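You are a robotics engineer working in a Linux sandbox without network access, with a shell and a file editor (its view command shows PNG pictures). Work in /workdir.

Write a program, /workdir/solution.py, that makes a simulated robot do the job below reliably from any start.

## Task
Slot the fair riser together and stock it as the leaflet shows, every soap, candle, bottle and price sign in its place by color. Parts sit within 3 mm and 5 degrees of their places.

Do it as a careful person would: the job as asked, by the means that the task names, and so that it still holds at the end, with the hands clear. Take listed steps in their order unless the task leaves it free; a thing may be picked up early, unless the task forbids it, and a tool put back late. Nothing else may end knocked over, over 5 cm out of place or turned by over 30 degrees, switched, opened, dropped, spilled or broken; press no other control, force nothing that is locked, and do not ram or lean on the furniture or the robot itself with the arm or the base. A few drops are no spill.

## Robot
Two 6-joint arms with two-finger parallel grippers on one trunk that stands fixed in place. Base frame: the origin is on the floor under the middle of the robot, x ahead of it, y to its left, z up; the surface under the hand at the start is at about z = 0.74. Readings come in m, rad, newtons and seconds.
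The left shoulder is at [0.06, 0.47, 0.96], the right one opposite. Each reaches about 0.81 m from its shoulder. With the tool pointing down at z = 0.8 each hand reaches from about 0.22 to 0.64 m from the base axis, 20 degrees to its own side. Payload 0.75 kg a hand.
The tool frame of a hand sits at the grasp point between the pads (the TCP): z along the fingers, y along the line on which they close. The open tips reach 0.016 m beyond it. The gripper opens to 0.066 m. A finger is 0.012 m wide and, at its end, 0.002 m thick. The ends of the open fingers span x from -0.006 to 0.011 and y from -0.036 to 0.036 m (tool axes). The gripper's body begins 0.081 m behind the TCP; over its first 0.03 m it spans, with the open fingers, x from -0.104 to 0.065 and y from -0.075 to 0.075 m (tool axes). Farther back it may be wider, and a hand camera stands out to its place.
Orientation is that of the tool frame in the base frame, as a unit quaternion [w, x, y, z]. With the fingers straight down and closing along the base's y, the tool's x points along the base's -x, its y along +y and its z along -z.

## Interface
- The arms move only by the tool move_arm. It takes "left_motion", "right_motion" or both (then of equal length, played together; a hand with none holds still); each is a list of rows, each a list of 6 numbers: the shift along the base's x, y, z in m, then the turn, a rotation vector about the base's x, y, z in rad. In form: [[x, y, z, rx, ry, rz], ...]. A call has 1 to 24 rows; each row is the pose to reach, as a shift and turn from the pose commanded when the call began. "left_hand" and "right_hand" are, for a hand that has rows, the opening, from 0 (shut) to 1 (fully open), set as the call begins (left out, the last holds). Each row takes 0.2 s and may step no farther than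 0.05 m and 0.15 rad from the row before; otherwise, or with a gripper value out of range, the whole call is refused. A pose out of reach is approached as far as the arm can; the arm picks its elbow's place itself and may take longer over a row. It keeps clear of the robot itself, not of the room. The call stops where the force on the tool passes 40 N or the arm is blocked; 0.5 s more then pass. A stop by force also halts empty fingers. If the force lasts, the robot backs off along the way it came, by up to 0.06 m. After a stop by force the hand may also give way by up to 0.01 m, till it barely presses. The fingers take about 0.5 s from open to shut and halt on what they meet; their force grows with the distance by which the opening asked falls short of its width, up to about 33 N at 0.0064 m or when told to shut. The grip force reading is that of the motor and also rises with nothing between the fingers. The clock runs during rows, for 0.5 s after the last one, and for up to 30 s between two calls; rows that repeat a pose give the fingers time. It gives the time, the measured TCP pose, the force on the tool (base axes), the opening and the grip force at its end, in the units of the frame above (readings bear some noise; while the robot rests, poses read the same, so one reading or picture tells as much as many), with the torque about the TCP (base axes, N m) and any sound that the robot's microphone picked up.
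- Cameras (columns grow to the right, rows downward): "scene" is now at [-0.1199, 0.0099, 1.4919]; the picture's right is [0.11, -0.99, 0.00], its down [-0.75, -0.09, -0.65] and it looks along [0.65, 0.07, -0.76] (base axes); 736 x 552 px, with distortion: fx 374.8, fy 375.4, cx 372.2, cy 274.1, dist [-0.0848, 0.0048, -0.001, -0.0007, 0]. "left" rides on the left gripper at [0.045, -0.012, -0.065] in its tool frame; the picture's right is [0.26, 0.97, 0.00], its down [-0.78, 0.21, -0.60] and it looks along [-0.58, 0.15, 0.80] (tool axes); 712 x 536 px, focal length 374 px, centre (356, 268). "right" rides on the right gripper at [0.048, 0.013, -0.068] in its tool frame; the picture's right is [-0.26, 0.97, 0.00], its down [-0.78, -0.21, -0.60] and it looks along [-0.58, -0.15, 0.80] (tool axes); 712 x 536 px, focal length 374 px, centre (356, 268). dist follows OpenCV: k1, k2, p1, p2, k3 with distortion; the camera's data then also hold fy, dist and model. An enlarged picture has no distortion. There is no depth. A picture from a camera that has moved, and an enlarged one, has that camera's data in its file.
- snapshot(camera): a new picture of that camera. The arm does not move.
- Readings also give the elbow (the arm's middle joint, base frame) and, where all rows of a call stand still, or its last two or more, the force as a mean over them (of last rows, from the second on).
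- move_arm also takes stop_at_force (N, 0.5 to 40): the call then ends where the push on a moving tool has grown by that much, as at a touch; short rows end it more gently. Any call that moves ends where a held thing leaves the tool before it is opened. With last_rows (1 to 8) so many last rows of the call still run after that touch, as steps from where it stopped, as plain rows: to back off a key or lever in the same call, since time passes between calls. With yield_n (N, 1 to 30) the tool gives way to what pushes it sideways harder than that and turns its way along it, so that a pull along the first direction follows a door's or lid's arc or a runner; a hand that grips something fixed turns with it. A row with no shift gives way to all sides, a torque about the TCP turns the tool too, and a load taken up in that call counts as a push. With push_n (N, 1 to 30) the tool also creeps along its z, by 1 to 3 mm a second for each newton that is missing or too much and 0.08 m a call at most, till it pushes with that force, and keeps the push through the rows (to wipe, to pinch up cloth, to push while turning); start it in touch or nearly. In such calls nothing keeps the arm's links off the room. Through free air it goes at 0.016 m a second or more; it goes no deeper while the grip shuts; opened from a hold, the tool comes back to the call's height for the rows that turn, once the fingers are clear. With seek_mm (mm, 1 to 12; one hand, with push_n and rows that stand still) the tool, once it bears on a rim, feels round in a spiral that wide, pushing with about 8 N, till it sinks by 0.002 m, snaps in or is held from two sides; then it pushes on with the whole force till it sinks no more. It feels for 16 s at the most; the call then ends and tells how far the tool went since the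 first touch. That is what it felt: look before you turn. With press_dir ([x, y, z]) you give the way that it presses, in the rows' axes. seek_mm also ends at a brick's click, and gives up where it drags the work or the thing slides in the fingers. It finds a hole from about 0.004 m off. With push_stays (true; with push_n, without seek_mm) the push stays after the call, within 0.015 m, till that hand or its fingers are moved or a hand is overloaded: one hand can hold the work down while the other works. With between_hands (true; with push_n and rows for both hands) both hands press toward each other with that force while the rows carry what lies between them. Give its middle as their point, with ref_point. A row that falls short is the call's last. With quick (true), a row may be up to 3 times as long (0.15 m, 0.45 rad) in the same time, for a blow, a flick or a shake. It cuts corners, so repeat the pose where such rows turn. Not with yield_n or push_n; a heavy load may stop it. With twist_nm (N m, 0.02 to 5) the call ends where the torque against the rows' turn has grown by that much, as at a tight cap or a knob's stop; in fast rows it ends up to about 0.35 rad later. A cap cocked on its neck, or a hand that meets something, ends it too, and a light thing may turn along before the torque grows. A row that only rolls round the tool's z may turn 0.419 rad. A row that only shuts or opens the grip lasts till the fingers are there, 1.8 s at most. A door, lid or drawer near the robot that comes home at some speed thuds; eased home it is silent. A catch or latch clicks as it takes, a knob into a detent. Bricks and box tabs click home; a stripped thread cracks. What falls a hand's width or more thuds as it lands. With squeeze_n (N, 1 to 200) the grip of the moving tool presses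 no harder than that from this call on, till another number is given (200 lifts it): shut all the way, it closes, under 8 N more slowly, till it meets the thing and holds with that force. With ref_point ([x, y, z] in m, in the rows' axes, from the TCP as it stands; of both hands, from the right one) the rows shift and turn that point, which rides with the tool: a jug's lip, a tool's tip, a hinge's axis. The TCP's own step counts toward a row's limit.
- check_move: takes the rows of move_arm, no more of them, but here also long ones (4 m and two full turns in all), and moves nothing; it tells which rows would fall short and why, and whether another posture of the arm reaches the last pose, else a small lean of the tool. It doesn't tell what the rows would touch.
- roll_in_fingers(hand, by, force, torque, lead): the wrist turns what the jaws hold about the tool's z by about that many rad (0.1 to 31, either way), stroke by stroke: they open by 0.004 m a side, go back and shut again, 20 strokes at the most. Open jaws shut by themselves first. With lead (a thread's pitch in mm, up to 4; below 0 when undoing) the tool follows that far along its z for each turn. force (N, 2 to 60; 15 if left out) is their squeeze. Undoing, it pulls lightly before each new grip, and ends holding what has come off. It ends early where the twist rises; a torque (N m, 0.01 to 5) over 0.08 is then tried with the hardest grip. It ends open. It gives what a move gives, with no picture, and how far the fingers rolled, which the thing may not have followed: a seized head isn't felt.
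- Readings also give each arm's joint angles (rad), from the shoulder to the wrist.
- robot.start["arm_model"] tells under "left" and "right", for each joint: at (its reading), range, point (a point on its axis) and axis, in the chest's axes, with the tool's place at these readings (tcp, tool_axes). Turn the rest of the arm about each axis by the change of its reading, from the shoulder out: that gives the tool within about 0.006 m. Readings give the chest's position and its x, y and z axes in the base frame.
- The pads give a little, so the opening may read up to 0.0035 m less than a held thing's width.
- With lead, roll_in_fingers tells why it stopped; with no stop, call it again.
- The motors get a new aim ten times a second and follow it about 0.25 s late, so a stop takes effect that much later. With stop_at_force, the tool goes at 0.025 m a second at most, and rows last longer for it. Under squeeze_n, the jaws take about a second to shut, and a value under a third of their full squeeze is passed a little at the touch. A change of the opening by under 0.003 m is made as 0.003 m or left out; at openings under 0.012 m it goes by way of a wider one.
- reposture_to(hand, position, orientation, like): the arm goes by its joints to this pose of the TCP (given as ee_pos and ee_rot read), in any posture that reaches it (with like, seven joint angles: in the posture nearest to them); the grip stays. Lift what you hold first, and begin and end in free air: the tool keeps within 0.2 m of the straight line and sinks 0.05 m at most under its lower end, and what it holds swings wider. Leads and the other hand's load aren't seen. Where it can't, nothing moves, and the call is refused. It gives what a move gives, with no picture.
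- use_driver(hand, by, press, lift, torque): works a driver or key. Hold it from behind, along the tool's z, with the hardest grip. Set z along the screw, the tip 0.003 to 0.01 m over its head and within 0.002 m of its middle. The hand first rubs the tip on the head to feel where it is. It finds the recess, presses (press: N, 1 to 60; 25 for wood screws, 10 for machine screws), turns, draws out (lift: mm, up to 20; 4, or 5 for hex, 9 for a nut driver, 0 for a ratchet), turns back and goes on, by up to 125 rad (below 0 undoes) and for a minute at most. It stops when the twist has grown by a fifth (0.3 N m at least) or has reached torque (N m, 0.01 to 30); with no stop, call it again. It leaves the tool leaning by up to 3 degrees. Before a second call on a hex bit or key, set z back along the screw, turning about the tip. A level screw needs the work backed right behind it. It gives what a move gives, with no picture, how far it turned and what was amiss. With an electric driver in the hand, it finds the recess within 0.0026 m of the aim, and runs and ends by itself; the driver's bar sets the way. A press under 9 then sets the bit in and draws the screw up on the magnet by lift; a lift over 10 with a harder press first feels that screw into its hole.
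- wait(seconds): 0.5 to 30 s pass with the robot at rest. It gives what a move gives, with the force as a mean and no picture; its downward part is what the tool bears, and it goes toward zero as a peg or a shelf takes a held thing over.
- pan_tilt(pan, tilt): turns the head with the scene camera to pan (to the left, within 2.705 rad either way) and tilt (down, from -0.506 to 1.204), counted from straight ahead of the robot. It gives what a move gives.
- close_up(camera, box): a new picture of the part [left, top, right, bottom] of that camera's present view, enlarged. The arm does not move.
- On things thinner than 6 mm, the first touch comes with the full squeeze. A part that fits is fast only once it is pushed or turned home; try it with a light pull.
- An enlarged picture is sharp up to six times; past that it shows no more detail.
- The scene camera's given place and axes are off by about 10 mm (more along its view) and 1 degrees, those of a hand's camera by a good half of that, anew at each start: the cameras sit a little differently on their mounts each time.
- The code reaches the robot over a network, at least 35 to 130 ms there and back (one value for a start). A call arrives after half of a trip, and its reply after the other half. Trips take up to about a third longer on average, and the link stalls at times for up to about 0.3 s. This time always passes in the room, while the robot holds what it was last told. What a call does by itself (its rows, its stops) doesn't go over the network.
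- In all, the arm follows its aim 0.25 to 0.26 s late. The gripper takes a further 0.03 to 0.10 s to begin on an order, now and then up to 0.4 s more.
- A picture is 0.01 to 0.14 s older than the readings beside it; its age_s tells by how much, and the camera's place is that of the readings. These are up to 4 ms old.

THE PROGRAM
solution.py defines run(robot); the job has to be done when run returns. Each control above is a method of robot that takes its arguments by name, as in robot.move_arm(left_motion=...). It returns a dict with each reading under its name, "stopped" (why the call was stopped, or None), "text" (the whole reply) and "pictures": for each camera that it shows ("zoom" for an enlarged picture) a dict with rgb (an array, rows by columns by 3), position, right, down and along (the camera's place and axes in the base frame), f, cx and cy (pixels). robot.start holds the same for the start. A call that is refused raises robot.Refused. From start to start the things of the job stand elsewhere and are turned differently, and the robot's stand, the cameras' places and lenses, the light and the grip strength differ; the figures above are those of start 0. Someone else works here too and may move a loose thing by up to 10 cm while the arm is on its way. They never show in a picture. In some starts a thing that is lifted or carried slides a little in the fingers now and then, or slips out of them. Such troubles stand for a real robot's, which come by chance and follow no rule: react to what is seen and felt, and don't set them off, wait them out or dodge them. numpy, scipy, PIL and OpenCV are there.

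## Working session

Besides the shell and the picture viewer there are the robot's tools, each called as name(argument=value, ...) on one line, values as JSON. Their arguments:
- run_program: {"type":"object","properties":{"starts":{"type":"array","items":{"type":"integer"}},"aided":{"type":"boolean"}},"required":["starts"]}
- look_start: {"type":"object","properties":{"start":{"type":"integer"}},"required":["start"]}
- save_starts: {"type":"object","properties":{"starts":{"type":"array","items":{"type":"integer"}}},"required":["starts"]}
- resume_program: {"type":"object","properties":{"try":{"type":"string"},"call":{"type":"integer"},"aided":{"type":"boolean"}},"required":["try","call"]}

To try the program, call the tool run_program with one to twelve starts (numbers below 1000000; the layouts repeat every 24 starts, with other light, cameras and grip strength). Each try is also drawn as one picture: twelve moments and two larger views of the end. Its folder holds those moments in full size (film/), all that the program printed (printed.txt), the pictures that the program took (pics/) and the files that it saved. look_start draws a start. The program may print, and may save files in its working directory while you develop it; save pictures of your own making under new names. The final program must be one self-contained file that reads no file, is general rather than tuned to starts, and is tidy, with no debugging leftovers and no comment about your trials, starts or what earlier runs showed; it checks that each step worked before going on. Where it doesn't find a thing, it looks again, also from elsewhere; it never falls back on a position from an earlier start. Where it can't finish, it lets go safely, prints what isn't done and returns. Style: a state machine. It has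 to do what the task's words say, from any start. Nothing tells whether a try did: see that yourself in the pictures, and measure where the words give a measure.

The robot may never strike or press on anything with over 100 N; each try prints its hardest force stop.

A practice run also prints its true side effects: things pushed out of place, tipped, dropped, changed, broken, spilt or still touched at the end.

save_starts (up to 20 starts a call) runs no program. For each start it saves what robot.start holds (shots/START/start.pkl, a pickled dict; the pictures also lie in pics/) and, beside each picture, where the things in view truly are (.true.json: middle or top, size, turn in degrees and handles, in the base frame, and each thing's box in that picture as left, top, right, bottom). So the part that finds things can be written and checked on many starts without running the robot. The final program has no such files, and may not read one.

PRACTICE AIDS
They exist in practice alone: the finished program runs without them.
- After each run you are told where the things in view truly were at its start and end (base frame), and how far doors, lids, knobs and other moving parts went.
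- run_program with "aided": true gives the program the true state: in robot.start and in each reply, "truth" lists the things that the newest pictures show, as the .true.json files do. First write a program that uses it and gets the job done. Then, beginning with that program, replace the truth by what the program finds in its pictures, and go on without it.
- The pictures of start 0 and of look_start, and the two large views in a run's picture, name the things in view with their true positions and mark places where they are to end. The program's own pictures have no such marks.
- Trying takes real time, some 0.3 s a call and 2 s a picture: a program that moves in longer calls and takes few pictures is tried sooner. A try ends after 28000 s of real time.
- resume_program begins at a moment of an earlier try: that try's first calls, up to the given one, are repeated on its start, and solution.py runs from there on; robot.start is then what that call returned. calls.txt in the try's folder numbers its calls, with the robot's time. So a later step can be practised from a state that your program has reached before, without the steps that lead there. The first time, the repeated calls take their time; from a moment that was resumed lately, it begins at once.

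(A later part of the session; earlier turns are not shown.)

```bash
cd /workdir/dev; cat src/f_finder.py; cat t13.py; cat dv.py
```

```text
# ---------------------------------------------------------------- finding things

# Each paint in light and in shade, as log(red/green), log(blue/green) and log(brightness),
# counted from the colour of the tray.
PAINTS = {
    "blue": ((-0.47, 0.78, -0.15), (-0.28, 0.62, -0.95), (-0.2, 0.49, -0.65)), "pink": ((0.12, 0.45, 0.35), (0.24, 0.33, -0.55)),
    "green": ((-0.36, 0.03, 0.15), (-0.54, -0.14, -0.4), (-0.26, -0.06, -0.6)),
    "purple": ((0, 0.67, 0.25), (0.09, 0.8, -0.3), (0.05, 0.5, -0.55)),
    "red": ((0.8, 0.33, -0.45), (0.8, -0.2, -1.35)), "coral": ((0.55, 0.25, -0.1), (0.47, 0.02, -0.85)),
    "teal": ((-0.78, 0.38, -0.1), (-0.26, 0.08, -0.75)), "yellow": ((-0.04, -0.52, 0.1), (0.08, -0.75, -0.7)),
    "orange": ((0.33, -0.28, -0.05), (0.48, -0.45, -0.65), (0.26, -0.29, -0.5)),
    "white": ((-0.17, 0.34, 0.5), (-0.08, 0.15, -0.3)),
    "tin": ((-0.2, 0.37, 0.35), (-0.12, 0.3, -0.3)), "sage": ((-0.3, 0.22, 0.15), (-0.28, 0.16, -0.3), (-0.15, 0.05, -1.15)),
    "slate": ((-0.28, 0.36, -0.8), (-0.08, 0.2, -1.6)), "cherry": ((0.17, -0.14, 0), (0.21, -0.18, -0.4)),
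    "slot": ((0.12, 0.02, -0.85), (0.2, -0.15, -0.9), (0.4, -0.57, -1.7), (0.55, -0.8, -2.3)),
    "walnut": ((0.04, 0.2, -0.8), (0.18, -0.1, -1.15)), "mat": ((-0.6, 0.16, -0.35), (-0.55, 0.1, -0.6)),
}
SHADES = np.stack(np.meshgrid(np.arange(-1.2, 1.2, 0.04), np.arange(-1.2, 1.2, 0.04),
                              np.arange(-2.4, 1.2, 0.15), indexing="ij"), -1)
RESTS = np.array([np.eye(3), about(0, np.pi / 2), about(0, -np.pi / 2),
                  about(1, np.pi / 2), about(1, -np.pi / 2), about(0, np.pi)])
SEATED_DOUBT = doubt(1.5, 1.5)


@cache
def paint_table(paint):
    """How much each shade is like the paint; in the dark, hue tells little."""
    tones = [np.add(a, np.subtract(b, a) * share) for a, b in itertools.combinations(PAINTS[paint], 2)
             for share in np.linspace(0, 1, 6)]
    spread = np.array([0.09, 0.12, 0.3]) + (-1.7 - SHADES[..., 2:]).clip(0) * (0.3, 0.5, 0)
    distance = np.min([(((SHADES - tone) / spread) ** 2).sum(-1) for tone in tones], 0)
    return np.exp(-0.5 * distance).astype(np.float32).ravel()


class Ground:
    """The height of the surface on which a thing would rest, all over the table."""

    CELL = 2 * MM

    def __init__(self, bench, things):
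        self.map = np.full((700, 900), -1, np.float32)
        tops = [apply(bench.pose, solid.corners) for solid in bench.shape.solids[:2]]
        tops += [thing.box for thing in things if thing.shape.bears_things]
        for top in sorted(tops, key=lambda points: points[:, 2].max()):
            outline = cv2.convexHull(self.cells(top)[:, ::-1].astype(np.int32))
            cv2.fillConvexPoly(self.map, outline, float(np.sort(top[:, 2])[4:].mean()))

    def cells(self, points):
        return np.clip(np.rint((points[..., :2] + (0.1, 0.9)) / self.CELL).astype(int), 0, (699, 899))

    def height(self, points):
        cells = self.cells(points)
        return self.map[cells[..., 0], cells[..., 1]]

    def resting_doubt(self, thing):
        """A thing that lies over an edge may lean; one on even ground doesn't."""
        heights = self.height(thing.box)
        if np.ptp(heights) < 3 * MM:
            return doubt((4, 4, 1.2), (0.6, 0.6, 4))
        lean = min(12, 0.4 / thing.shape.radius + 2)
        return doubt(5, (lean, lean, 4))


class Finder:
    """Searches one view for things, by their paint and their edges."""

    BLURS = (5, 2.5, 1.2)

    def __init__(self, view, bench, room, things):
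        self.view, self.bench, self.room = view, bench, room
        self.random = np.random.default_rng(int(view.rgb[::16, ::16].sum()))
        tray = apply(bench.pose, self.random.uniform((-0.2, -0.43, 0.001), (0.13, 0.43, 0.001), (1500, 3)))
        tray = tray[view.shows(tray, things)]
        colours = (sample(view.smooth, view.project(tray)[0][None]) if len(tray) > 20 else view.smooth).reshape(-1, 3)
        bright = colours[np.argsort(colours[:, 1])[len(colours) * 55 // 100:len(colours) * 85 // 100]]
        tones = np.log(view.smooth * 1.08 / np.median(bright, 0).clip(20) + 0.02)
        features = (tones[..., 0] - tones[..., 1], tones[..., 2] - tones[..., 1], tones.mean(2))
        origin, step = SHADES[0, 0, 0], SHADES[1, 1, 1] - SHADES[0, 0, 0]
        self.shades = np.ravel_multi_index([np.rint((f - o) / s).astype(int) for f, o, s in zip(features, origin, step)],
                                           SHADES.shape[:3], mode="clip")
        dx, dy = (cv2.Sobel(view.smooth, cv2.CV_32F, *order, scale=1 / 8) for order in ((1, 0), (0, 1)))
        grain = np.dstack([(dy * dy - dx * dx).sum(2), -2 * (dx * dy).sum(2)])
        grain /= (dx * dx + dy * dy).sum(2)[..., None] + 40
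        self.grain = [cv2.GaussianBlur(grain, (0, 0), blur) * np.float32(np.sqrt(blur)) for blur in self.BLURS]

    def likeness(self, paint):
        return paint_table(paint)[self.shades]

    def covered(self, bodies):
        """Where the bodies fill the view."""
        mask = np.zeros(self.shades.shape, np.uint8)
        for body in bodies:
            for solid in body.shape.solids:
                pixels, depth = self.view.project(apply(body.pose, solid.corners))
                if depth.min() > 0.005:
                    cv2.fillConvexPoly(mask, cv2.convexHull(np.rint(pixels).astype(np.int32)), 1)
        return mask > 0

    def rate(self, shape, turns, places, level):
        """How well the shape would match at each of many poses."""
        view = self.view
        turns, places = view.pose[:3, :3].T @ turns, apply(inverse(view.pose), places)
        eyes = -np.einsum("nji,nj->ni", turns, places)
        turns, places = turns.astype(np.float32), places.astype(np.float32)[..., None]

        def pixels(seen):
            return (seen[:, :2] / seen[:, 2:].clip(0.01) * view.focal).transpose(0, 2, 1) + view.centre

        painted = 0
        for paint, skin in self.skin.items():
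            shown = eyes @ skin[:, 1].T > (skin[:, 0] * skin[:, 1]).sum(1)
            values = sample(self.maps[paint][level], pixels(turns @ skin[:, 0].T + places))
            painted += (values * shown).sum(1) / shown.sum(1).clip(2) / len(self.skin)
        edges = shape.edges[self.some_edges].astype(np.float32)
        seen, heading = turns @ edges[:, 0].T + places, turns @ edges[:, 1].T
        u, v = (heading[:, i] * seen[:, 2] - seen[:, i] * heading[:, 2] for i in (0, 1))
        grain = sample(self.grain[level], pixels(seen))
        lined = (grain[..., 0] * (u * u - v * v) + grain[..., 1] * 2 * u * v) / (u * u + v * v + 1e-9)
        shown = facing(shape, eyes, self.some_edges)
        return painted * (0.4 + (lined * shown).sum(1) / shown.sum(1).clip(8))

    def prepare(self, shape, covered):
        self.skin = {paint: self.random.permutation(skin)[:48 // len(shape.skin)].astype(np.float32)
                     for paint, skin in shape.skin.items()}
        plain = np.where(covered, 0.25, 1).astype(np.float32)
        self.maps = {paint: [cv2.GaussianBlur(self.likeness(paint) * plain, (0, 0), blur * 0.6) for blur in self.BLURS]
                     for paint in shape.skin}
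        bends = np.linalg.norm(np.cross(shape.edges[:, 2], shape.edges[:, 3]), axis=1)
        share = np.where(shape.edge_kind == OUTLINE, 0.3 * bends, 1) * np.sqrt(shape.edge_trust)
        self.some_edges = self.random.choice(len(share), 90, False, share / share.sum())

    def scatter(self, shape, ground, covered, count):
        """Poses that put a painted spot of the shape on a pixel of that colour."""
        pixels, spots = [], []
        for paint, skin in self.skin.items():
            weight = (self.maps[paint][-1] * ~covered)[::2, ::2].astype(float) ** 2
            weight = (weight / (0.03 + cv2.blur(weight, (41, 41))).clip(0.03)).ravel() + 1e-12
            chosen = self.random.choice(len(weight), count // len(self.skin), p=weight / weight.sum())
            pixels.append(2 * np.array(np.unravel_index(chosen, covered[::2, ::2].shape)[::-1]).T)
            spots.append(self.random.choice(skin[:, 0], len(chosen)))
        rays, count = self.view.rays(np.vstack(pixels)), sum(map(len, spots))
        rests = RESTS[self.random.choice(6, count, p=shape.rests)]
        turns = about(2, self.random.uniform(0, 2 * np.pi, count)) @ rests
        arms = np.einsum("nij,nj->ni", turns, np.vstack(spots) - shape.centre)
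        levels = np.where(self.random.random(count) < 0.75, TRAY_TOP - 0.004,
                          self.random.choice(np.unique(ground.map)[1:], count))
        rise = levels + arms[:, 2] - (turns[:, 2] @ (shape.box - shape.centre).T).min(1) - self.view.eye[2]
        return turns, self.view.eye + rays * (rise / np.minimum(rays[:, 2], -0.05))[:, None] - arms

    def breed(self, shape, ground, turns, centres):
        """Keeps the best poses and tries others near them, ever nearer; returns the best apart."""
        for level, step in ((0, 1), (0, 0.6), (1, 0.35), (1, 0.2), (2, 0.1), (2, 0)):
            centres[:, 2] = ground(centres) - (turns[:, 2] @ (shape.box - shape.centre).T).min(1)
            order = np.argsort(-self.rate(shape, turns, centres - turns @ shape.centre, level))[:600]
            leaders, chosen = [], []
            while len(order) and len(leaders) < 6:
                parallel = abs((turns[order] * turns[order[0]]).sum(1))[:, [2] if shape.is_round else [0, 2]] > 0.7
                alike = (np.linalg.norm(centres[order] - centres[order[0]], axis=1) < 0.025) & parallel.all(1)
                leaders.append(order[0])
                chosen += list(order[alike][:24 // (1 + len(leaders) // 2)])
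                order = order[~alike]
            if step:
                children = np.repeat(chosen, 14)
                noise = self.random.standard_normal((len(children), 3)) * step * (np.arange(len(children)) % 14 > 0)[:, None]
                turns = about(2, noise[:, 2] * 0.012 / shape.radius) @ turns[children]
                centres = centres[children] + noise * (7 * MM + 0.05 * shape.radius)
        return [pose(centres[i] - turns[i] @ shape.centre, turns[i]) for i in leaders]

    def paint_match(self, thing, bodies):
        """The mean likeness of the thing's skin where it shows, and the share of it that shows."""
        means, shares = [], []
        for paint, skin in thing.shape.skin.items():
            points, normals = apply(thing.pose, skin[:, 0]), skin[:, 1] @ thing.pose[:3, :3].T
            area = ((self.view.eye - points) * normals).sum(1).clip(0)
            shown = (area > 0) & self.view.shows(points + MM * normals, bodies)
            shares.append(area[shown].sum() / max(area.sum(), 1e-6))
            if shown.any():
                columns, rows = np.rint(self.view.project(points[shown])[0]).astype(int).T
                means.append(np.average(paint_table(paint)[self.shades[rows, columns]], 0, area[shown]))
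        return np.prod(means) ** (1 / len(means)) if means else 0, np.mean(shares)

    def painted(self, thing, bodies):
        likeness, share = self.paint_match(thing, bodies)
        return likeness * np.sqrt(share)

    def best_of(self, thing, guesses, others, solids=()):
        """The guess that fits best, as a mark and a body with its doubt; it should not be sunk in the solids."""
        ground, best = Ground(self.bench, others), (0, None)
        for guess, loosely in itertools.product(guesses, (False,) if thing.seated else (False, True)):
            trial = Body(thing.name, thing.shape, guess)
            if self.painted(trial, others) < max(0.1, best[0]):
                continue
            unknown = Unknown([trial], trial.centre, ground.resting_doubt(trial) if loosely else SEATED_DOUBT)
            edges, support = Fit([self.view], [trial], others + [trial, self.bench], [unknown]).score()
            trial.doubt = unknown.covariance
            sunk = clearance(apply(trial.pose, trial.shape.probes)[None], 0, solids)[0] < -3.5 * MM
            mark = edges * self.painted(trial, others) * min(1, support / 20) * (0.5 if sunk else 1)
            best = max(best, (mark, trial), key=lambda result: result[0])
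        return best

    def search(self, thing, others):
        """Looks for the thing all over the view."""
        ground = Ground(self.bench, others)
        upright = [other for other in others if not other.shape.bears_things]
        covered = self.covered(upright + self.view.screens + [self.room])
        self.prepare(thing.shape, covered)
        guesses = self.scatter(thing.shape, ground, covered, int(5000 + 50000 * thing.shape.radius))
        return self.best_of(thing, self.breed(thing.shape, ground.height, *guesses), others, others + [self.room])
# replay observe with details of each try: python t13.py run:n ...
from dv import *
import dv
REC=[]
q0=Fit.quality
def quality(self,keys):
    q=q0(self,keys); w=CUR[0]; rest=[t for t in self.things if t not in keys]
    pm=[]
    if keys:
        for v in self.views:
            if v not in FD: FD[v]=Finder(v,w.bench,w.room,w.known())
            pm.append('%.2f/%.1f'%FD[v].paint_match(keys[0],w.known(but=keys[0])))
    REC.append('  q%.2f key %s rest %s paint %s %s'%(q,' '.join('%.2f/%.0f'%self.score(keys,v) for v in self.views),' '.join('%.2f/%.0f'%self.score(rest,v) for v in self.views),' '.join(pm),mm(difference(CUR[1],keys[0].pose)) if keys else ''))
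    if DET: REC.append('      '+' '.join('%s:%s %.2f/%.0f'%('S' if not v.arm else 'h',t.name[:6],*self.score([t],v)) for v,t,n in self.groups))
    return q
Fit.quality=quality; CUR=[0,0]; FD={}; DET=int(os.environ.get('D',0))
for a in sys.argv[1:]:
    run,n=a.split(':'); w,views,loose,aa,k=fitcase(run,int(n)); CUR[:]=[w,loose[0].pose if loose else None]; REC.clear()
    r=w.observe(views,loose,*aa,**k); print(a,loose and loose[0].name,'%.2f'%r); print('\n'.join(REC[:int(os.environ.get('N',99))]))
import os
os.environ.setdefault('OPENBLAS_NUM_THREADS','1')
import sys,glob,pickle,json,time
from PIL import Image
__name__='sol'; CFG={}
for f in sorted(glob.glob('/workdir/dev/src/*.py'))+(['/workdir/dev/harness.py']): exec(compile(open(f).read().split('@wrap(Rig')[0],f,'exec'))
sys.modules['sol']=types.ModuleType('sol'); sys.modules['sol'].__dict__.update(globals())
campose=camera_pose
def load(run): return pickle.load(open(f'/workdir/runs/{run}/log.pkl','rb'))
def state(run,n,at='*'): return undump(sorted(glob.glob('/workdir/runs/%s/s%04d_%s.pkl'%(run,n,at)),key=os.path.getmtime)[0])[0]
def fitcase(run,n):
    w,views,loose,a,k=undump('/workdir/runs/%s/f%04d.pkl'%(run,n))
    for v in views: v.rgb=cv2.imdecode(v.rgb,1)
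    return w,views,loose,a,k
def overlay(v,things,bodies=None,k=1,gap=3,screens=False):
    im=cv2.resize(v.rgb,None,fx=k,fy=k,interpolation=cv2.INTER_CUBIC)
    for t in things:
        i=visible_edges(v,t,things if bodies is None else bodies,gap)
        for u,kd in zip((v.project(apply(t.pose,t.shape.edges[i,0]))[0]+0.5)*k-0.5,t.shape.edge_kind[i]): cv2.circle(im,(int(round(u[0])),int(round(u[1]))),0 if k<2 else 1,(255,0,255) if kd!=INNER else (0,0,255),-1)
    for b in v.screens if screens else ():
        for s in b.shape.solids:
            u,z=v.project(apply(b.pose,s.corners))
            if z.min()>0.005: cv2.polylines(im,[cv2.convexHull((u*k).astype(np.int32))],True,(0,255,0),1)
    return im
def mont(ims,cols,name='a',scale=1):
    ims=[np.array(Image.open(i).convert('RGB')) if isinstance(i,str) else i for i in ims]
    ims=[cv2.resize(i,None,fx=scale,fy=scale,interpolation=cv2.INTER_AREA) for i in ims]
    h=max(i.shape[0] for i in ims); w=max(i.shape[1] for i in ims); W=np.zeros((h*((len(ims)+cols-1)//cols),w*cols,3),np.uint8)
    for k,i in enumerate(ims): W[k//cols*h:k//cols*h+i.shape[0],k%cols*w:k%cols*w+i.shape[1]]=i
    Image.fromarray(W).save(f'/workdir/v/{name}.png')
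def truth(st):
    th={}
    for t in json.load(open(f'/workdir/shots/{st%24}/pics/000_scene.true.json'))['things']: th.setdefault(t['name'],[]).append(t)
    return th
def dstitch(pics,f=900,size=(1560,640),aim=(0.47,0.13,0.77)):
    eye=np.array(pics[0]['position']); z=unit(np.array(aim)-eye); T=frame(eye,z,np.cross(z,-LEFT))
    K=np.array([[f,0,size[0]/2-.5],[0,f,size[1]/2-.5],[0,0,1]]); out=np.zeros((size[1],size[0],3),np.uint8)
    for p in pics:
        Kp=np.array([[p['f'],0,p['cx']-.5],[0,p['f'],p['cy']-.5],[0,0,1]]); H=Kp@campose(p)[:3,:3].T@T[:3,:3]@np.linalg.inv(K)
        cv2.warpPerspective(p['rgb'],H,size,out,cv2.INTER_LINEAR|cv2.WARP_INVERSE_MAP,cv2.BORDER_TRANSPARENT)
    return View(dict(rgb=out,f=f,cx=size[0]/2,cy=size[1]/2),T)
SURV=[1,2,5,6,7,9,12,14,17,19,22,23]
def pano(st):
    _,p=load(f'012_start{st}'); return dstitch([p['t%d'%i] for i in range(4)]),p
```

```bash
cd /workdir/dev; sed -n '/^class Shape/,$p' src/c_shapes.py; sed -n 1,150p src/d_parts.py
```

```text
class Shape:
    """What is known of a kind of thing: its edges, paint, solids and grips. Built in millimetres."""

    EDGE_STEP = 1.2

    def __init__(self):
        self.solids = []
        self.edges = np.zeros((0, 5, 3))
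        self.edge_kind = np.zeros(0, int)
        self.edge_trust = np.zeros(0)
        self.skin = {}
        self.symmetries = np.eye(4)[None]
        self.pinches, self.walls = [], []
        self.feet = np.zeros((1, 3))
        self.rests = (0.6, 0.12, 0.12, 0.05, 0.05, 0.06)
        self.stands_alone = self.bears_things = self.is_round = False

    def add_edge(self, points, tangents, n1, n2, kind, trust=1.0, lift=0):
        """Edge samples: place, tangent, the two faces' normals and a probe just off the body."""
        probe = points + 1.2 * (n1 + n2) + lift * UP
        rows = np.stack(np.broadcast_arrays(points * MM, tangents, n1, n2, probe * MM), 1)
        self.edges = np.concatenate([self.edges, rows])
        self.edge_kind = np.r_[self.edge_kind, [kind] * len(rows)]
        self.edge_trust = np.r_[self.edge_trust, [trust] * len(rows)]

    def line(self, a, b, n1, n2, chamfer=0):
        a, b = np.array(a, float), np.array(b, float)
        length = np.linalg.norm(b - a)
        count = max(1, int((length - 2 * chamfer - 1) / self.EDGE_STEP))
        along = (b - a) / length
        points = (a + b) / 2 + np.outer((np.arange(count) - (count - 1) / 2) * self.EDGE_STEP, along)
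        trust = min(1, np.sqrt(30 / length))
        if not chamfer:
            return self.add_edge(points, along, n1, n2, SHARP, trust)
        bevel = unit(n1 + n2)
        self.add_edge(points - chamfer * n2, along, n1, bevel, OUTLINE, trust)
        self.add_edge(points - chamfer * n1, along, bevel, n2, OUTLINE, trust)
        self.add_edge(points - chamfer / 2 * (n1 + n2), along, n1, n2, INNER, trust / 4)

    def ring(self, x, y, z, radius, slopes, kind=SHARP, lift=0):
        """A level circle; slopes are the faces' normals, in degrees above the outward direction."""
        angle = np.linspace(0, 2 * np.pi, int(2 * np.pi * radius / self.EDGE_STEP), endpoint=False)
        out = np.c_[np.cos(angle), np.sin(angle), 0 * angle]
        n1, n2 = (out * np.cos(s * DEG) + UP * np.sin(s * DEG) for s in slopes)
        self.add_edge([x, y, z] + radius * out, np.cross(UP, out), n1, n2, kind, lift=lift)

    def rim(self, x0, x1, y0, y1, z, hollow=True):
        """The rim of an oblong hole, or the outline of a flat patch."""
        ends = np.array([(x0, y0, z), (x1, y0, z), (x1, y1, z), (x0, y1, z)], float)
        for a, b in zip(ends, np.roll(ends, -1, 0)):
            self.line(a, b, UP, np.cross(UP, unit(b - a)) if hollow else UP)

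    def solid(self, *bounds):
        self.solids.append(Solid(corners(*bounds)))

    def block(self, *bounds, chamfer=0):
        self.solid(*bounds)
        ends, axes = np.reshape(bounds, (3, 2)), np.eye(3)
        for i, j, k in ((0, 1, 2), (1, 2, 0), (2, 0, 1)):
            for s, t in itertools.product((0, 1), repeat=2):
                base = axes[j] * ends[j, s] + axes[k] * ends[k, t]
                self.line(base + axes[i] * ends[i, 0], base + axes[i] * ends[i, 1],
                          axes[j] * (2 * s - 1), axes[k] * (2 * t - 1), chamfer)

    def plate(self, thickness, top, bottom, chamfer=0.6):
        """An upright plate in the xz plane; top and bottom are steps: x, z, x, z, ..., x."""
        def steps(profile):
            return [np.array([profile[i + 2 * k], 0, profile[i + 1]], float)
                    for i in range(0, len(profile) - 1, 2) for k in (0, 1)]
        outline = steps(top) + steps(bottom)[::-1]
        half = LEFT * thickness / 2
        for a, b, c in zip(outline, outline[1:] + outline[:1], outline[2:] + outline[:2]):
            out, out_next = np.cross(unit(b - a), LEFT), np.cross(unit(c - b), LEFT)
            for sign in (-1, 1):
                self.line(a + sign * half, b + sign * half, sign * LEFT, out, chamfer)
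            if out_next @ (b - a) > 0:
                self.line(b - half, b + half, out, out_next, chamfer)
        self.rests = (0.3, 0.35, 0.35, 0, 0, 0)
        breaks = sorted(set(top[::2] + bottom[::2]))
        for x0, x1 in zip(breaks, breaks[1:]):
            z0, z1 = (p[1::2][np.searchsorted(p[::2], (x0 + x1) / 2) - 1] for p in (bottom, top))
            self.solid(x0, x1, -thickness / 2, thickness / 2, z0, z1)

    def lathe(self, profile):
        """A round body from (radius, z, whether a line shows there), listed from the foot up."""
        slopes = [np.arctan2(r0 - r1, z1 - z0) for (r0, z0, _), (r1, z1, _) in zip(profile, profile[1:])]
        for i, ((r0, z0, _), (r1, z1, lined)) in enumerate(zip(profile, profile[1:])):
            if i + 1 < len(slopes):
                self.ring(0, 0, z1, r1, np.array(slopes[i:i + 2]) / DEG, SHARP if lined else OUTLINE)
            if z1 - z0 > 2:
                share = np.linspace(0, 1, int((z1 - z0) / self.EDGE_STEP) + 2)[1:-1, None]
                for angle in np.arange(0, 360, 7.5) * DEG:
                    a, b = (about(2, angle) @ [r, 0, z] for r, z in ((r0, z0), (r1, z1)))
                    n1, n2 = (about(2, angle + d * DEG) @ [np.cos(slopes[i]), 0, np.sin(slopes[i])]
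                              for d in (-3.75, 3.75))
                    self.add_edge(a + share * (b - a), unit(b - a), n1, n2, OUTLINE)
        self.symmetries, self.is_round = np.array([place(yaw=yaw) for yaw in range(0, 360, 15)]), True

    def drum(self, *levels):
        """A round solid from (radius, z) pairs."""
        angles = (np.arange(12) + 0.5) * np.pi / 6
        self.solids.append(Solid([(r * np.cos(a), r * np.sin(a), z) for a in angles for r, z in levels]))

    def patch(self, paint, bounds, normal):
        """Paints a small flat area."""
        low, high = np.reshape(bounds, (3, 2)).T
        points = (low + np.random.default_rng(0).random((12, 3)) * (high - low)) * MM
        self.add_skin(paint, points, np.tile(normal, (12, 1)))

    def coat(self, paint, where=lambda x, y, z: x == x):
        """Paints the solids, or the part of them that `where` picks."""
        for solid in self.solids:
            points, normals = solid.sprinkle(int(300 * solid.hull.area / sum(s.hull.area for s in self.solids)))
            points = points + 0.15 * (solid.corners.mean(0) - points) * (1 - abs(normals))
            picked = where(*(points / MM).T)
            self.add_skin(paint, points[picked], normals[picked])

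    def add_skin(self, paint, points, normals):
        self.skin[paint] = np.concatenate([self.skin.get(paint, np.zeros((0, 2, 3))),
                                           np.stack([points, normals], 1)])

    def set_feet(self, x0, x1):
        """The two ends of what has to be in line with the seat."""
        self.feet = np.outer((x0, x1), AHEAD) * MM

    def pinch(self, places, axis, width, cost=0.0):
        """Places where the fingertips can close on the thing along an axis."""
        self.pinches += [(np.array(p) * MM, axis, width * MM, cost) for p in places]

    def wall(self, places, axis, width):
        """Places to pinch from above with a fingertip, or both, in a hollow."""
        self.walls += [(np.array(p) * MM, axis, width * MM) for p in places]

    @cached_property
    def corners(self):
        return np.vstack([solid.corners for solid in self.solids])

    @cached_property
    def box(self):
        return corners(*np.c_[self.corners.min(0), self.corners.max(0)].ravel())

    @cached_property
    def centre(self):
        return np.average([s.corners.mean(0) for s in self.solids], 0, [s.hull.volume for s in self.solids])

    @cached_property
    def radius(self):
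        return np.linalg.norm(self.corners - self.centre, axis=1).max()

    @cached_property
    def probes(self):
        """Points on the surface, for checking its distance from other things."""
        return np.vstack([solid.grid(20 * MM) for solid in self.solids])


class Body:
    """A shape at a pose; `doubt` is the covariance of that pose about the shape's centre."""

    def __init__(self, name, shape, body_pose=None):
        self.name, self.shape, self.pose = name, shape, body_pose
        self.doubt = doubt(1, 0.5)

    @property
    def centre(self):
        return apply(self.pose, self.shape.centre)

    @property
    def box(self):
        return apply(self.pose, self.shape.box)

    def move_to(self, new_pose):
        both = np.kron(np.eye(2), new_pose[:3, :3] @ self.pose[:3, :3].T)
        self.pose, self.doubt = new_pose, both @ self.doubt @ both.T


def doubt(shift, tilt):
    """A pose covariance from spreads in millimetres and degrees, one for all axes or one each."""
    return np.diag(np.r_[np.ones(3) * shift * MM, np.ones(3) * tilt * DEG] ** 2 + 1e-12)


def clearance(points, margins, bodies, enough=0.02):
    """For each row of points, its least distance from the bodies beyond the points' margins."""
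    flat = np.ascontiguousarray(points.reshape(-1, 3).T)
    margins = np.broadcast_to(margins, points.shape[:-1]).ravel()
    gaps, reach = np.full(len(margins), enough), margins + enough
    lows, highs = flat - reach, flat + reach
    lowest, highest = lows.min(1, initial=9), highs.max(1, initial=-9)
    for body in bodies:
        box = body.box
        if (box.max(0) < lowest).any() or (box.min(0) > highest).any():
            continue
        near = np.nonzero(((lows < box.max(0)[:, None]) & (highs > box.min(0)[:, None])).all(0))[0]
        local = apply(inverse(body.pose), flat[:, near].T).T
        low, high = local - reach[near], local + reach[near]
        for solid in body.shape.solids if len(near) else ():
            close = ((low < solid.high[:, None]) & (high > solid.low[:, None])).all(0)
            if close.any():
                index = near[close]
                gaps[index] = np.minimum(gaps[index], solid.distance(local[:, close].T) - margins[index])
    return gaps.reshape(points.shape[:-1]).min(-1)


# ---------------------------------------------------------------- the kit and the workplace

TRAY_TOP = 0.749
POCKETS_X, POCKET_FLOOR, SIGN_X, SIGN_FLOOR = (-95, -31.8, 31.4), 7, 96, 3
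STEPS = {"soap": (-63, 42), "candle": (1, 78), "bottle": (65, 114)}
COLOURS = {"soap": ("pink", "green", "purple"), "candle": ("yellow", "red", "teal"),
           "bottle": ("blue", "white", "orange")}
SIGN_COLOURS = {"bottle": "blue", "candle": "yellow", "soap": "pink"}
RACK_SLOTS = [place(x, y) for x, y in ((-35, -190), (-35, -224), (-32, -260), (-32, -297))]
HOLDER_SLOTS = [place(x, -355, 2, -90) for x in (-187, -151, -115)]
LETTERING = np.random.default_rng(0).uniform((-96, -30, 14), (-78, 30, 14), (400, 3)) * MM
HALF_TURNS = np.array([np.eye(4), place(yaw=180)])


def bench_shape():
    """The tray with its rack and sign holder, on the mat and the table."""
    shape = Shape()
    shape.block(-205, 134.5, -439.5, 439.5, -9, 0)
    shape.solid(-235, 570, -599, 602, -38, -9)
    shape.block(-201, -101.5, -383, -327, 0, 9.5)
    for x in (-85, 15):
        shape.block(x - 8, x + 8, -314, -175, 0, 20)
        shape.patch("walnut", (x - 6, x + 6, -220, -195, 20, 20), UP)
    shape.patch("walnut", (-195, -105, -382, -377, 10, 10), UP)
    shape.patch("mat", (150, 235, -120, 100, -9, -9), UP)
    shape.patch("mat", (-200, 130, 445, 465, -9, -9), UP)
    return shape


def room_shape():
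    """The outlines of the table and the mat, and what stands round them: leaflet, cloth, door and walls."""
    shape = Shape()
    shape.rim(-235, 570, -598.5, 602.5, -9, hollow=False)
    shape.rim(-214.8, 244.3, -129.6, 470, -8.5, hollow=False)
    shape.solids.append(Solid([(x, y, z) for x, z in ((170, -9), (370, -9), (255, 300), (285, 300))
                               for y in (142, 580)]))
    shape.solid(190, 450, -600, -390, -9, 15)
    shape.solid(-215, 700, -730, -668, -300, 1200)
    shape.solid(-160, 15, -670, -608, 240, 290)
    shape.solid(-900, 700, 645, 750, -300, 1200)
    shape.solid(-900, 700, 585, 650, 380, 800)
    shape.solid(570, 700, -730, 750, -9, 1200)
    return shape


def base_shape():
    shape = Shape()
    shape.block(-127.5, 127.5, -155, 155, 0, 14)
    shape.coat("cherry")
    for y in (-136, 136):
        shape.rim(-73.1, 68.1, y - 4.6, y + 4.6, 14)
        shape.patch("slot", (-65, 60, y - 2, y + 2, 14, 14), UP)
    shape.wall([(x, y, 14) for x in (0, -52, 47) for y in (-147.8, 147.8)], LEFT, 14.4)
    shape.rests = (1, 0, 0, 0, 0, 0)
    shape.bears_things = True
    return shape


def side_shape():
    top = [-125, 36, -114.6, 23, -107.4, 36]
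    for x, z in STEPS.values():
        top += [x - 32, z, x - 12, z + 12, x + 12, z]
    shape = Shape()
    shape.plate(8, top + [97.3, 225, 107.4, 203, 114.6, 225, 125], [-125, 11, -72.5, 0, 67.5, 11, 125])
    shape.coat("sage")
    shape.set_feet(-72.5, 67.5)
    shape.pinch([(1, 0, 70), (20, 0, 62), (-20, 0, 62), (45, 0, 100), (45, 0, 80), (65, 0, 105), (85, 0, 100),
                 (111, 0, 100), (111, 0, 70), (111, 0, 40), (111, 0, 140), (-45, 0, 30), (30, 0, 25)], LEFT, 8)
    for y in (-5.5, 0, 5.5):
        shape.pinch([(111, y, 128), (111, y, 150)], AHEAD, 27.7, 1.5)
        shape.pinch([(x, y, z + 9) for x, z in STEPS.values()], AHEAD, 24, 2)
        shape.pinch([(-42, y, 21)], UP, 42, 2)
    return shape


def shelf_shape(goods):
    shape = Shape()
    shape.block(-155, 155, -29, 29, 0, 12)
    for x in (-136, 136):
        shape.rim(x - 4.6, x + 4.6, -12.6, 12.6, 12)
    shape.rim(SIGN_X - 22, SIGN_X + 22, -3.1, 3.1, 12)
    for x, colour in zip(POCKETS_X, COLOURS[goods]):
        if goods == "soap":
            shape.rim(x - 24.1, x + 24.1, -11.1, 11.1, 12)
        else:
            shape.ring(x, 0, 12, 23.35 if goods == "candle" else 19.35, (90, 180))
        shape.ring(x, 0, POCKET_FLOOR + 0.25, 8.5, (90, 90), lift=6)
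        shape.patch(colour, (x - 5, x + 5, -5, 5, POCKET_FLOOR, POCKET_FLOOR), UP)
    shape.pinch([(x, 0, z) for x in (0, -15, 15, -30, 30, -45, 45, -65, 65) for z in (10, 2)], LEFT, 58)
    shape.pinch([(x, 0, 10) for x in (-85, 85, -105, 105, -125, 125)], LEFT, 58)
    shape.pinch([(x, y, 6) for x in (0, -63, 63) for y in (-20, 20)], UP, 12, 2)
    shape.wall([(0, 0, 15)], AHEAD, {"soap": 15, "candle": 17.5, "bottle": 25.5}[goods])
    shape.set_feet(-136, 136)
    shape.rests = (0.8, 0.07, 0.07, 0, 0, 0.06)
    shape.stands_alone = shape.bears_things = True
    return shape


def board_shape(paint, height, notch):
    """The rail or the header: a long board with two notches below."""
    shape = Shape()
    shape.plate(6, [-155, height, 155], [-155, 0, -140.6, notch, -131.4, 0, 131.4, notch, 140.6, 0, 155])
    shape.coat(paint)
    shape.set_feet(-136, 136)
    along = (0, -20, 20, -40, 40, -70, 70)
    shape.pinch([(x, 0, z) for x in along for z in (height + 1, height - 7, 9)], LEFT, 6)
    shape.pinch([(x, y, height / 2) for x in along for y in (0, 6.5)], UP, height, 1)
    shape.symmetries = HALF_TURNS
    return shape


def sign_shape(colour):
    shape = Shape()
    shape.plate(5, [-21, 40, 21], [-21, 0, 21], 0.7)
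    shape.coat(colour)
    shape.set_feet(-21, 21)
    shape.pinch([(x, 0, z) for x in (0, -13, 13) for z in (32, 20, 8)], LEFT, 5)
    shape.pinch([(0, y, z) for y in (0, 7) for z in (31, 22)], AHEAD, 42, 0.7)
    shape.pinch([(0, 0, 20), (0, 7, 20)], UP, 40, 0.7)
    shape.symmetries = HALF_TURNS
    return shape


def soap_shape(colour):
    shape = Shape()
    shape.block(-23, 23, -10, 10, 0, 42, chamfer=1)
    for z, (x, y) in itertools.product((15.2, 26.8), ((23, 10), (-23, -10))):
        shape.line((x, y, z), (-x, y, z), *[np.sign(y) * LEFT] * 2)
        shape.line((x, y, z), (x, -y, z), *[np.sign(x) * AHEAD] * 2)
    shape.coat(colour, lambda x, y, z: abs(z - 21) > 7)
    shape.set_feet(-23, 23)
    upside_down = pose([0, 0, 0.042], about(0, np.pi))
    shape.symmetries = np.concatenate([HALF_TURNS, HALF_TURNS @ upside_down])
    shape.pinch([(0, 0, 21), (0, 0, 30), (-9, 0, 30), (9, 0, 30)], LEFT, 20)
    shape.pinch([(0, 0, 21), (0, 0, 30)], AHEAD, 46, 0.2)
    shape.pinch([(0, 0, 21)], UP, 42, 0.2)
    shape.stands_alone = True
    return shape


def candle_shape(colour):
    shape = Shape()
    shape.lathe([(0, 0, False), (21.2, 0, False), (22, 0.8, False), (22.1, 23.5, True), (22.1, 33.4, True),
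                 (21.5, 34, False), (16, 34, True), (0, 34, False)])
    shape.drum((22.5, 0), (22.5, 34))
    shape.coat(colour, lambda x, y, z: (z < 21) | (np.hypot(x, y) < 13))
    shape.coat("tin", lambda x, y, z: (z > 33.9) & (np.hypot(x, y) > 16.5))
    shape.pinch([(0, 0, 17), (0, 0, 24)], LEFT, 44.4)
```

```bash
cd /workdir/dev; cat ins.py lg.py ex.sh; for d in ../runs/031_start*; do echo -n "$(basename $d): "; grep -E "\] INSERT" $d/log.txt | sed -E 's/.*INSERT (.*) (left|right) +cpu.*/\1/' | sort | uniq -c | awk '$1>1{printf "%s %s %s; ", $1,$2,$3}'; echo; done
```

```text
import sys,re
# python ins.py run_start name : compact list of insert attempts
L=open('/workdir/runs/%s/log.txt'%sys.argv[1]).read().split('\n'); on=False; last=''
for i,l in enumerate(L):
    if 'to seat' in l and not on: last=l[l.index('('):].replace(' misfit','')
    if 'INSERT '+sys.argv[2] in l: on=True; out=l[1:5]+' '+l.split()[-3][0]+' '+last+' >'
    elif on and 'nudge' in l:
        m=re.search(r'nudge (\S+) \((\S+) (\S+) (\S+) .*F \[(.*)\]',l); out+=' %s/%s F%s'%(m[4],m[1],','.join('%.0f'%float(x) for x in m[5].split(',')))
    elif on and ('to seat' in l or 'FAILED' in l or 'PRINT' in l): print(out,'>',l[l.index('(') if '(' in l else 12:].replace(' misfit','')[:60]); on=False
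import sys,glob,re
# summary of a batch: python lg.py 020
for d in sorted(glob.glob('/workdir/runs/%s_start*'%sys.argv[1]),key=lambda d:int(d.split('start')[1])):
    L=open(d+'/log.txt').read().split('\n'); ins={}
    for l in L:
        m=re.search(r'\] INSERT (.*) (left|right)  cpu',l)
        if m: ins[m[1]]=ins.get(m[1],0)+1
    print('==',d.split('/')[-1],[l for l in L if l][-1][:12],'HO',sum('HAND_OVER' in l for l in L),'SD',sum('SET_DOWN' in l for l in L),'retries',{k:v for k,v in ins.items() if v>1})
    if len(sys.argv)>2:
        for l in L:
            if 'MOVED' in l or 'GONE' in l or 'TEXT' in l: print('   ',l[:150])
#!/bin/bash
# ex.sh run_start from to [grep -v pattern]
awk -F'[][ ]+' -v a=$2 -v b=$3 '$2>=a && $2<=b' /workdir/runs/$1/log.txt | grep -v "letters\|CHOOSE\|${4:-zzzz}" | sed 's/ cpu.*//; s/observe \([0-9.]*\)s/obs/; s/  */ /g; s/(the readings.*//; s/; the commanded.*//' | cut -c1-${W:-170}
031_start25: 2 blue sign; 2 green soap; 
031_start28: 2 blue sign; 24 purple soap; 2 rail ; 
031_start31: 2 blue sign; 
031_start33: 
031_start36: 6 header ; 
031_start39: 8 header ; 
031_start40: 6 header ; 2 pink sign; 
031_start41: 2 rail ; 
031_start42: 2 header ; 3 right side; 
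031_start44: 6 left side; 
031_start45: 2 left side; 2 right side; 
031_start46: 4 header ; 2 left side; 3 rail ; 
```

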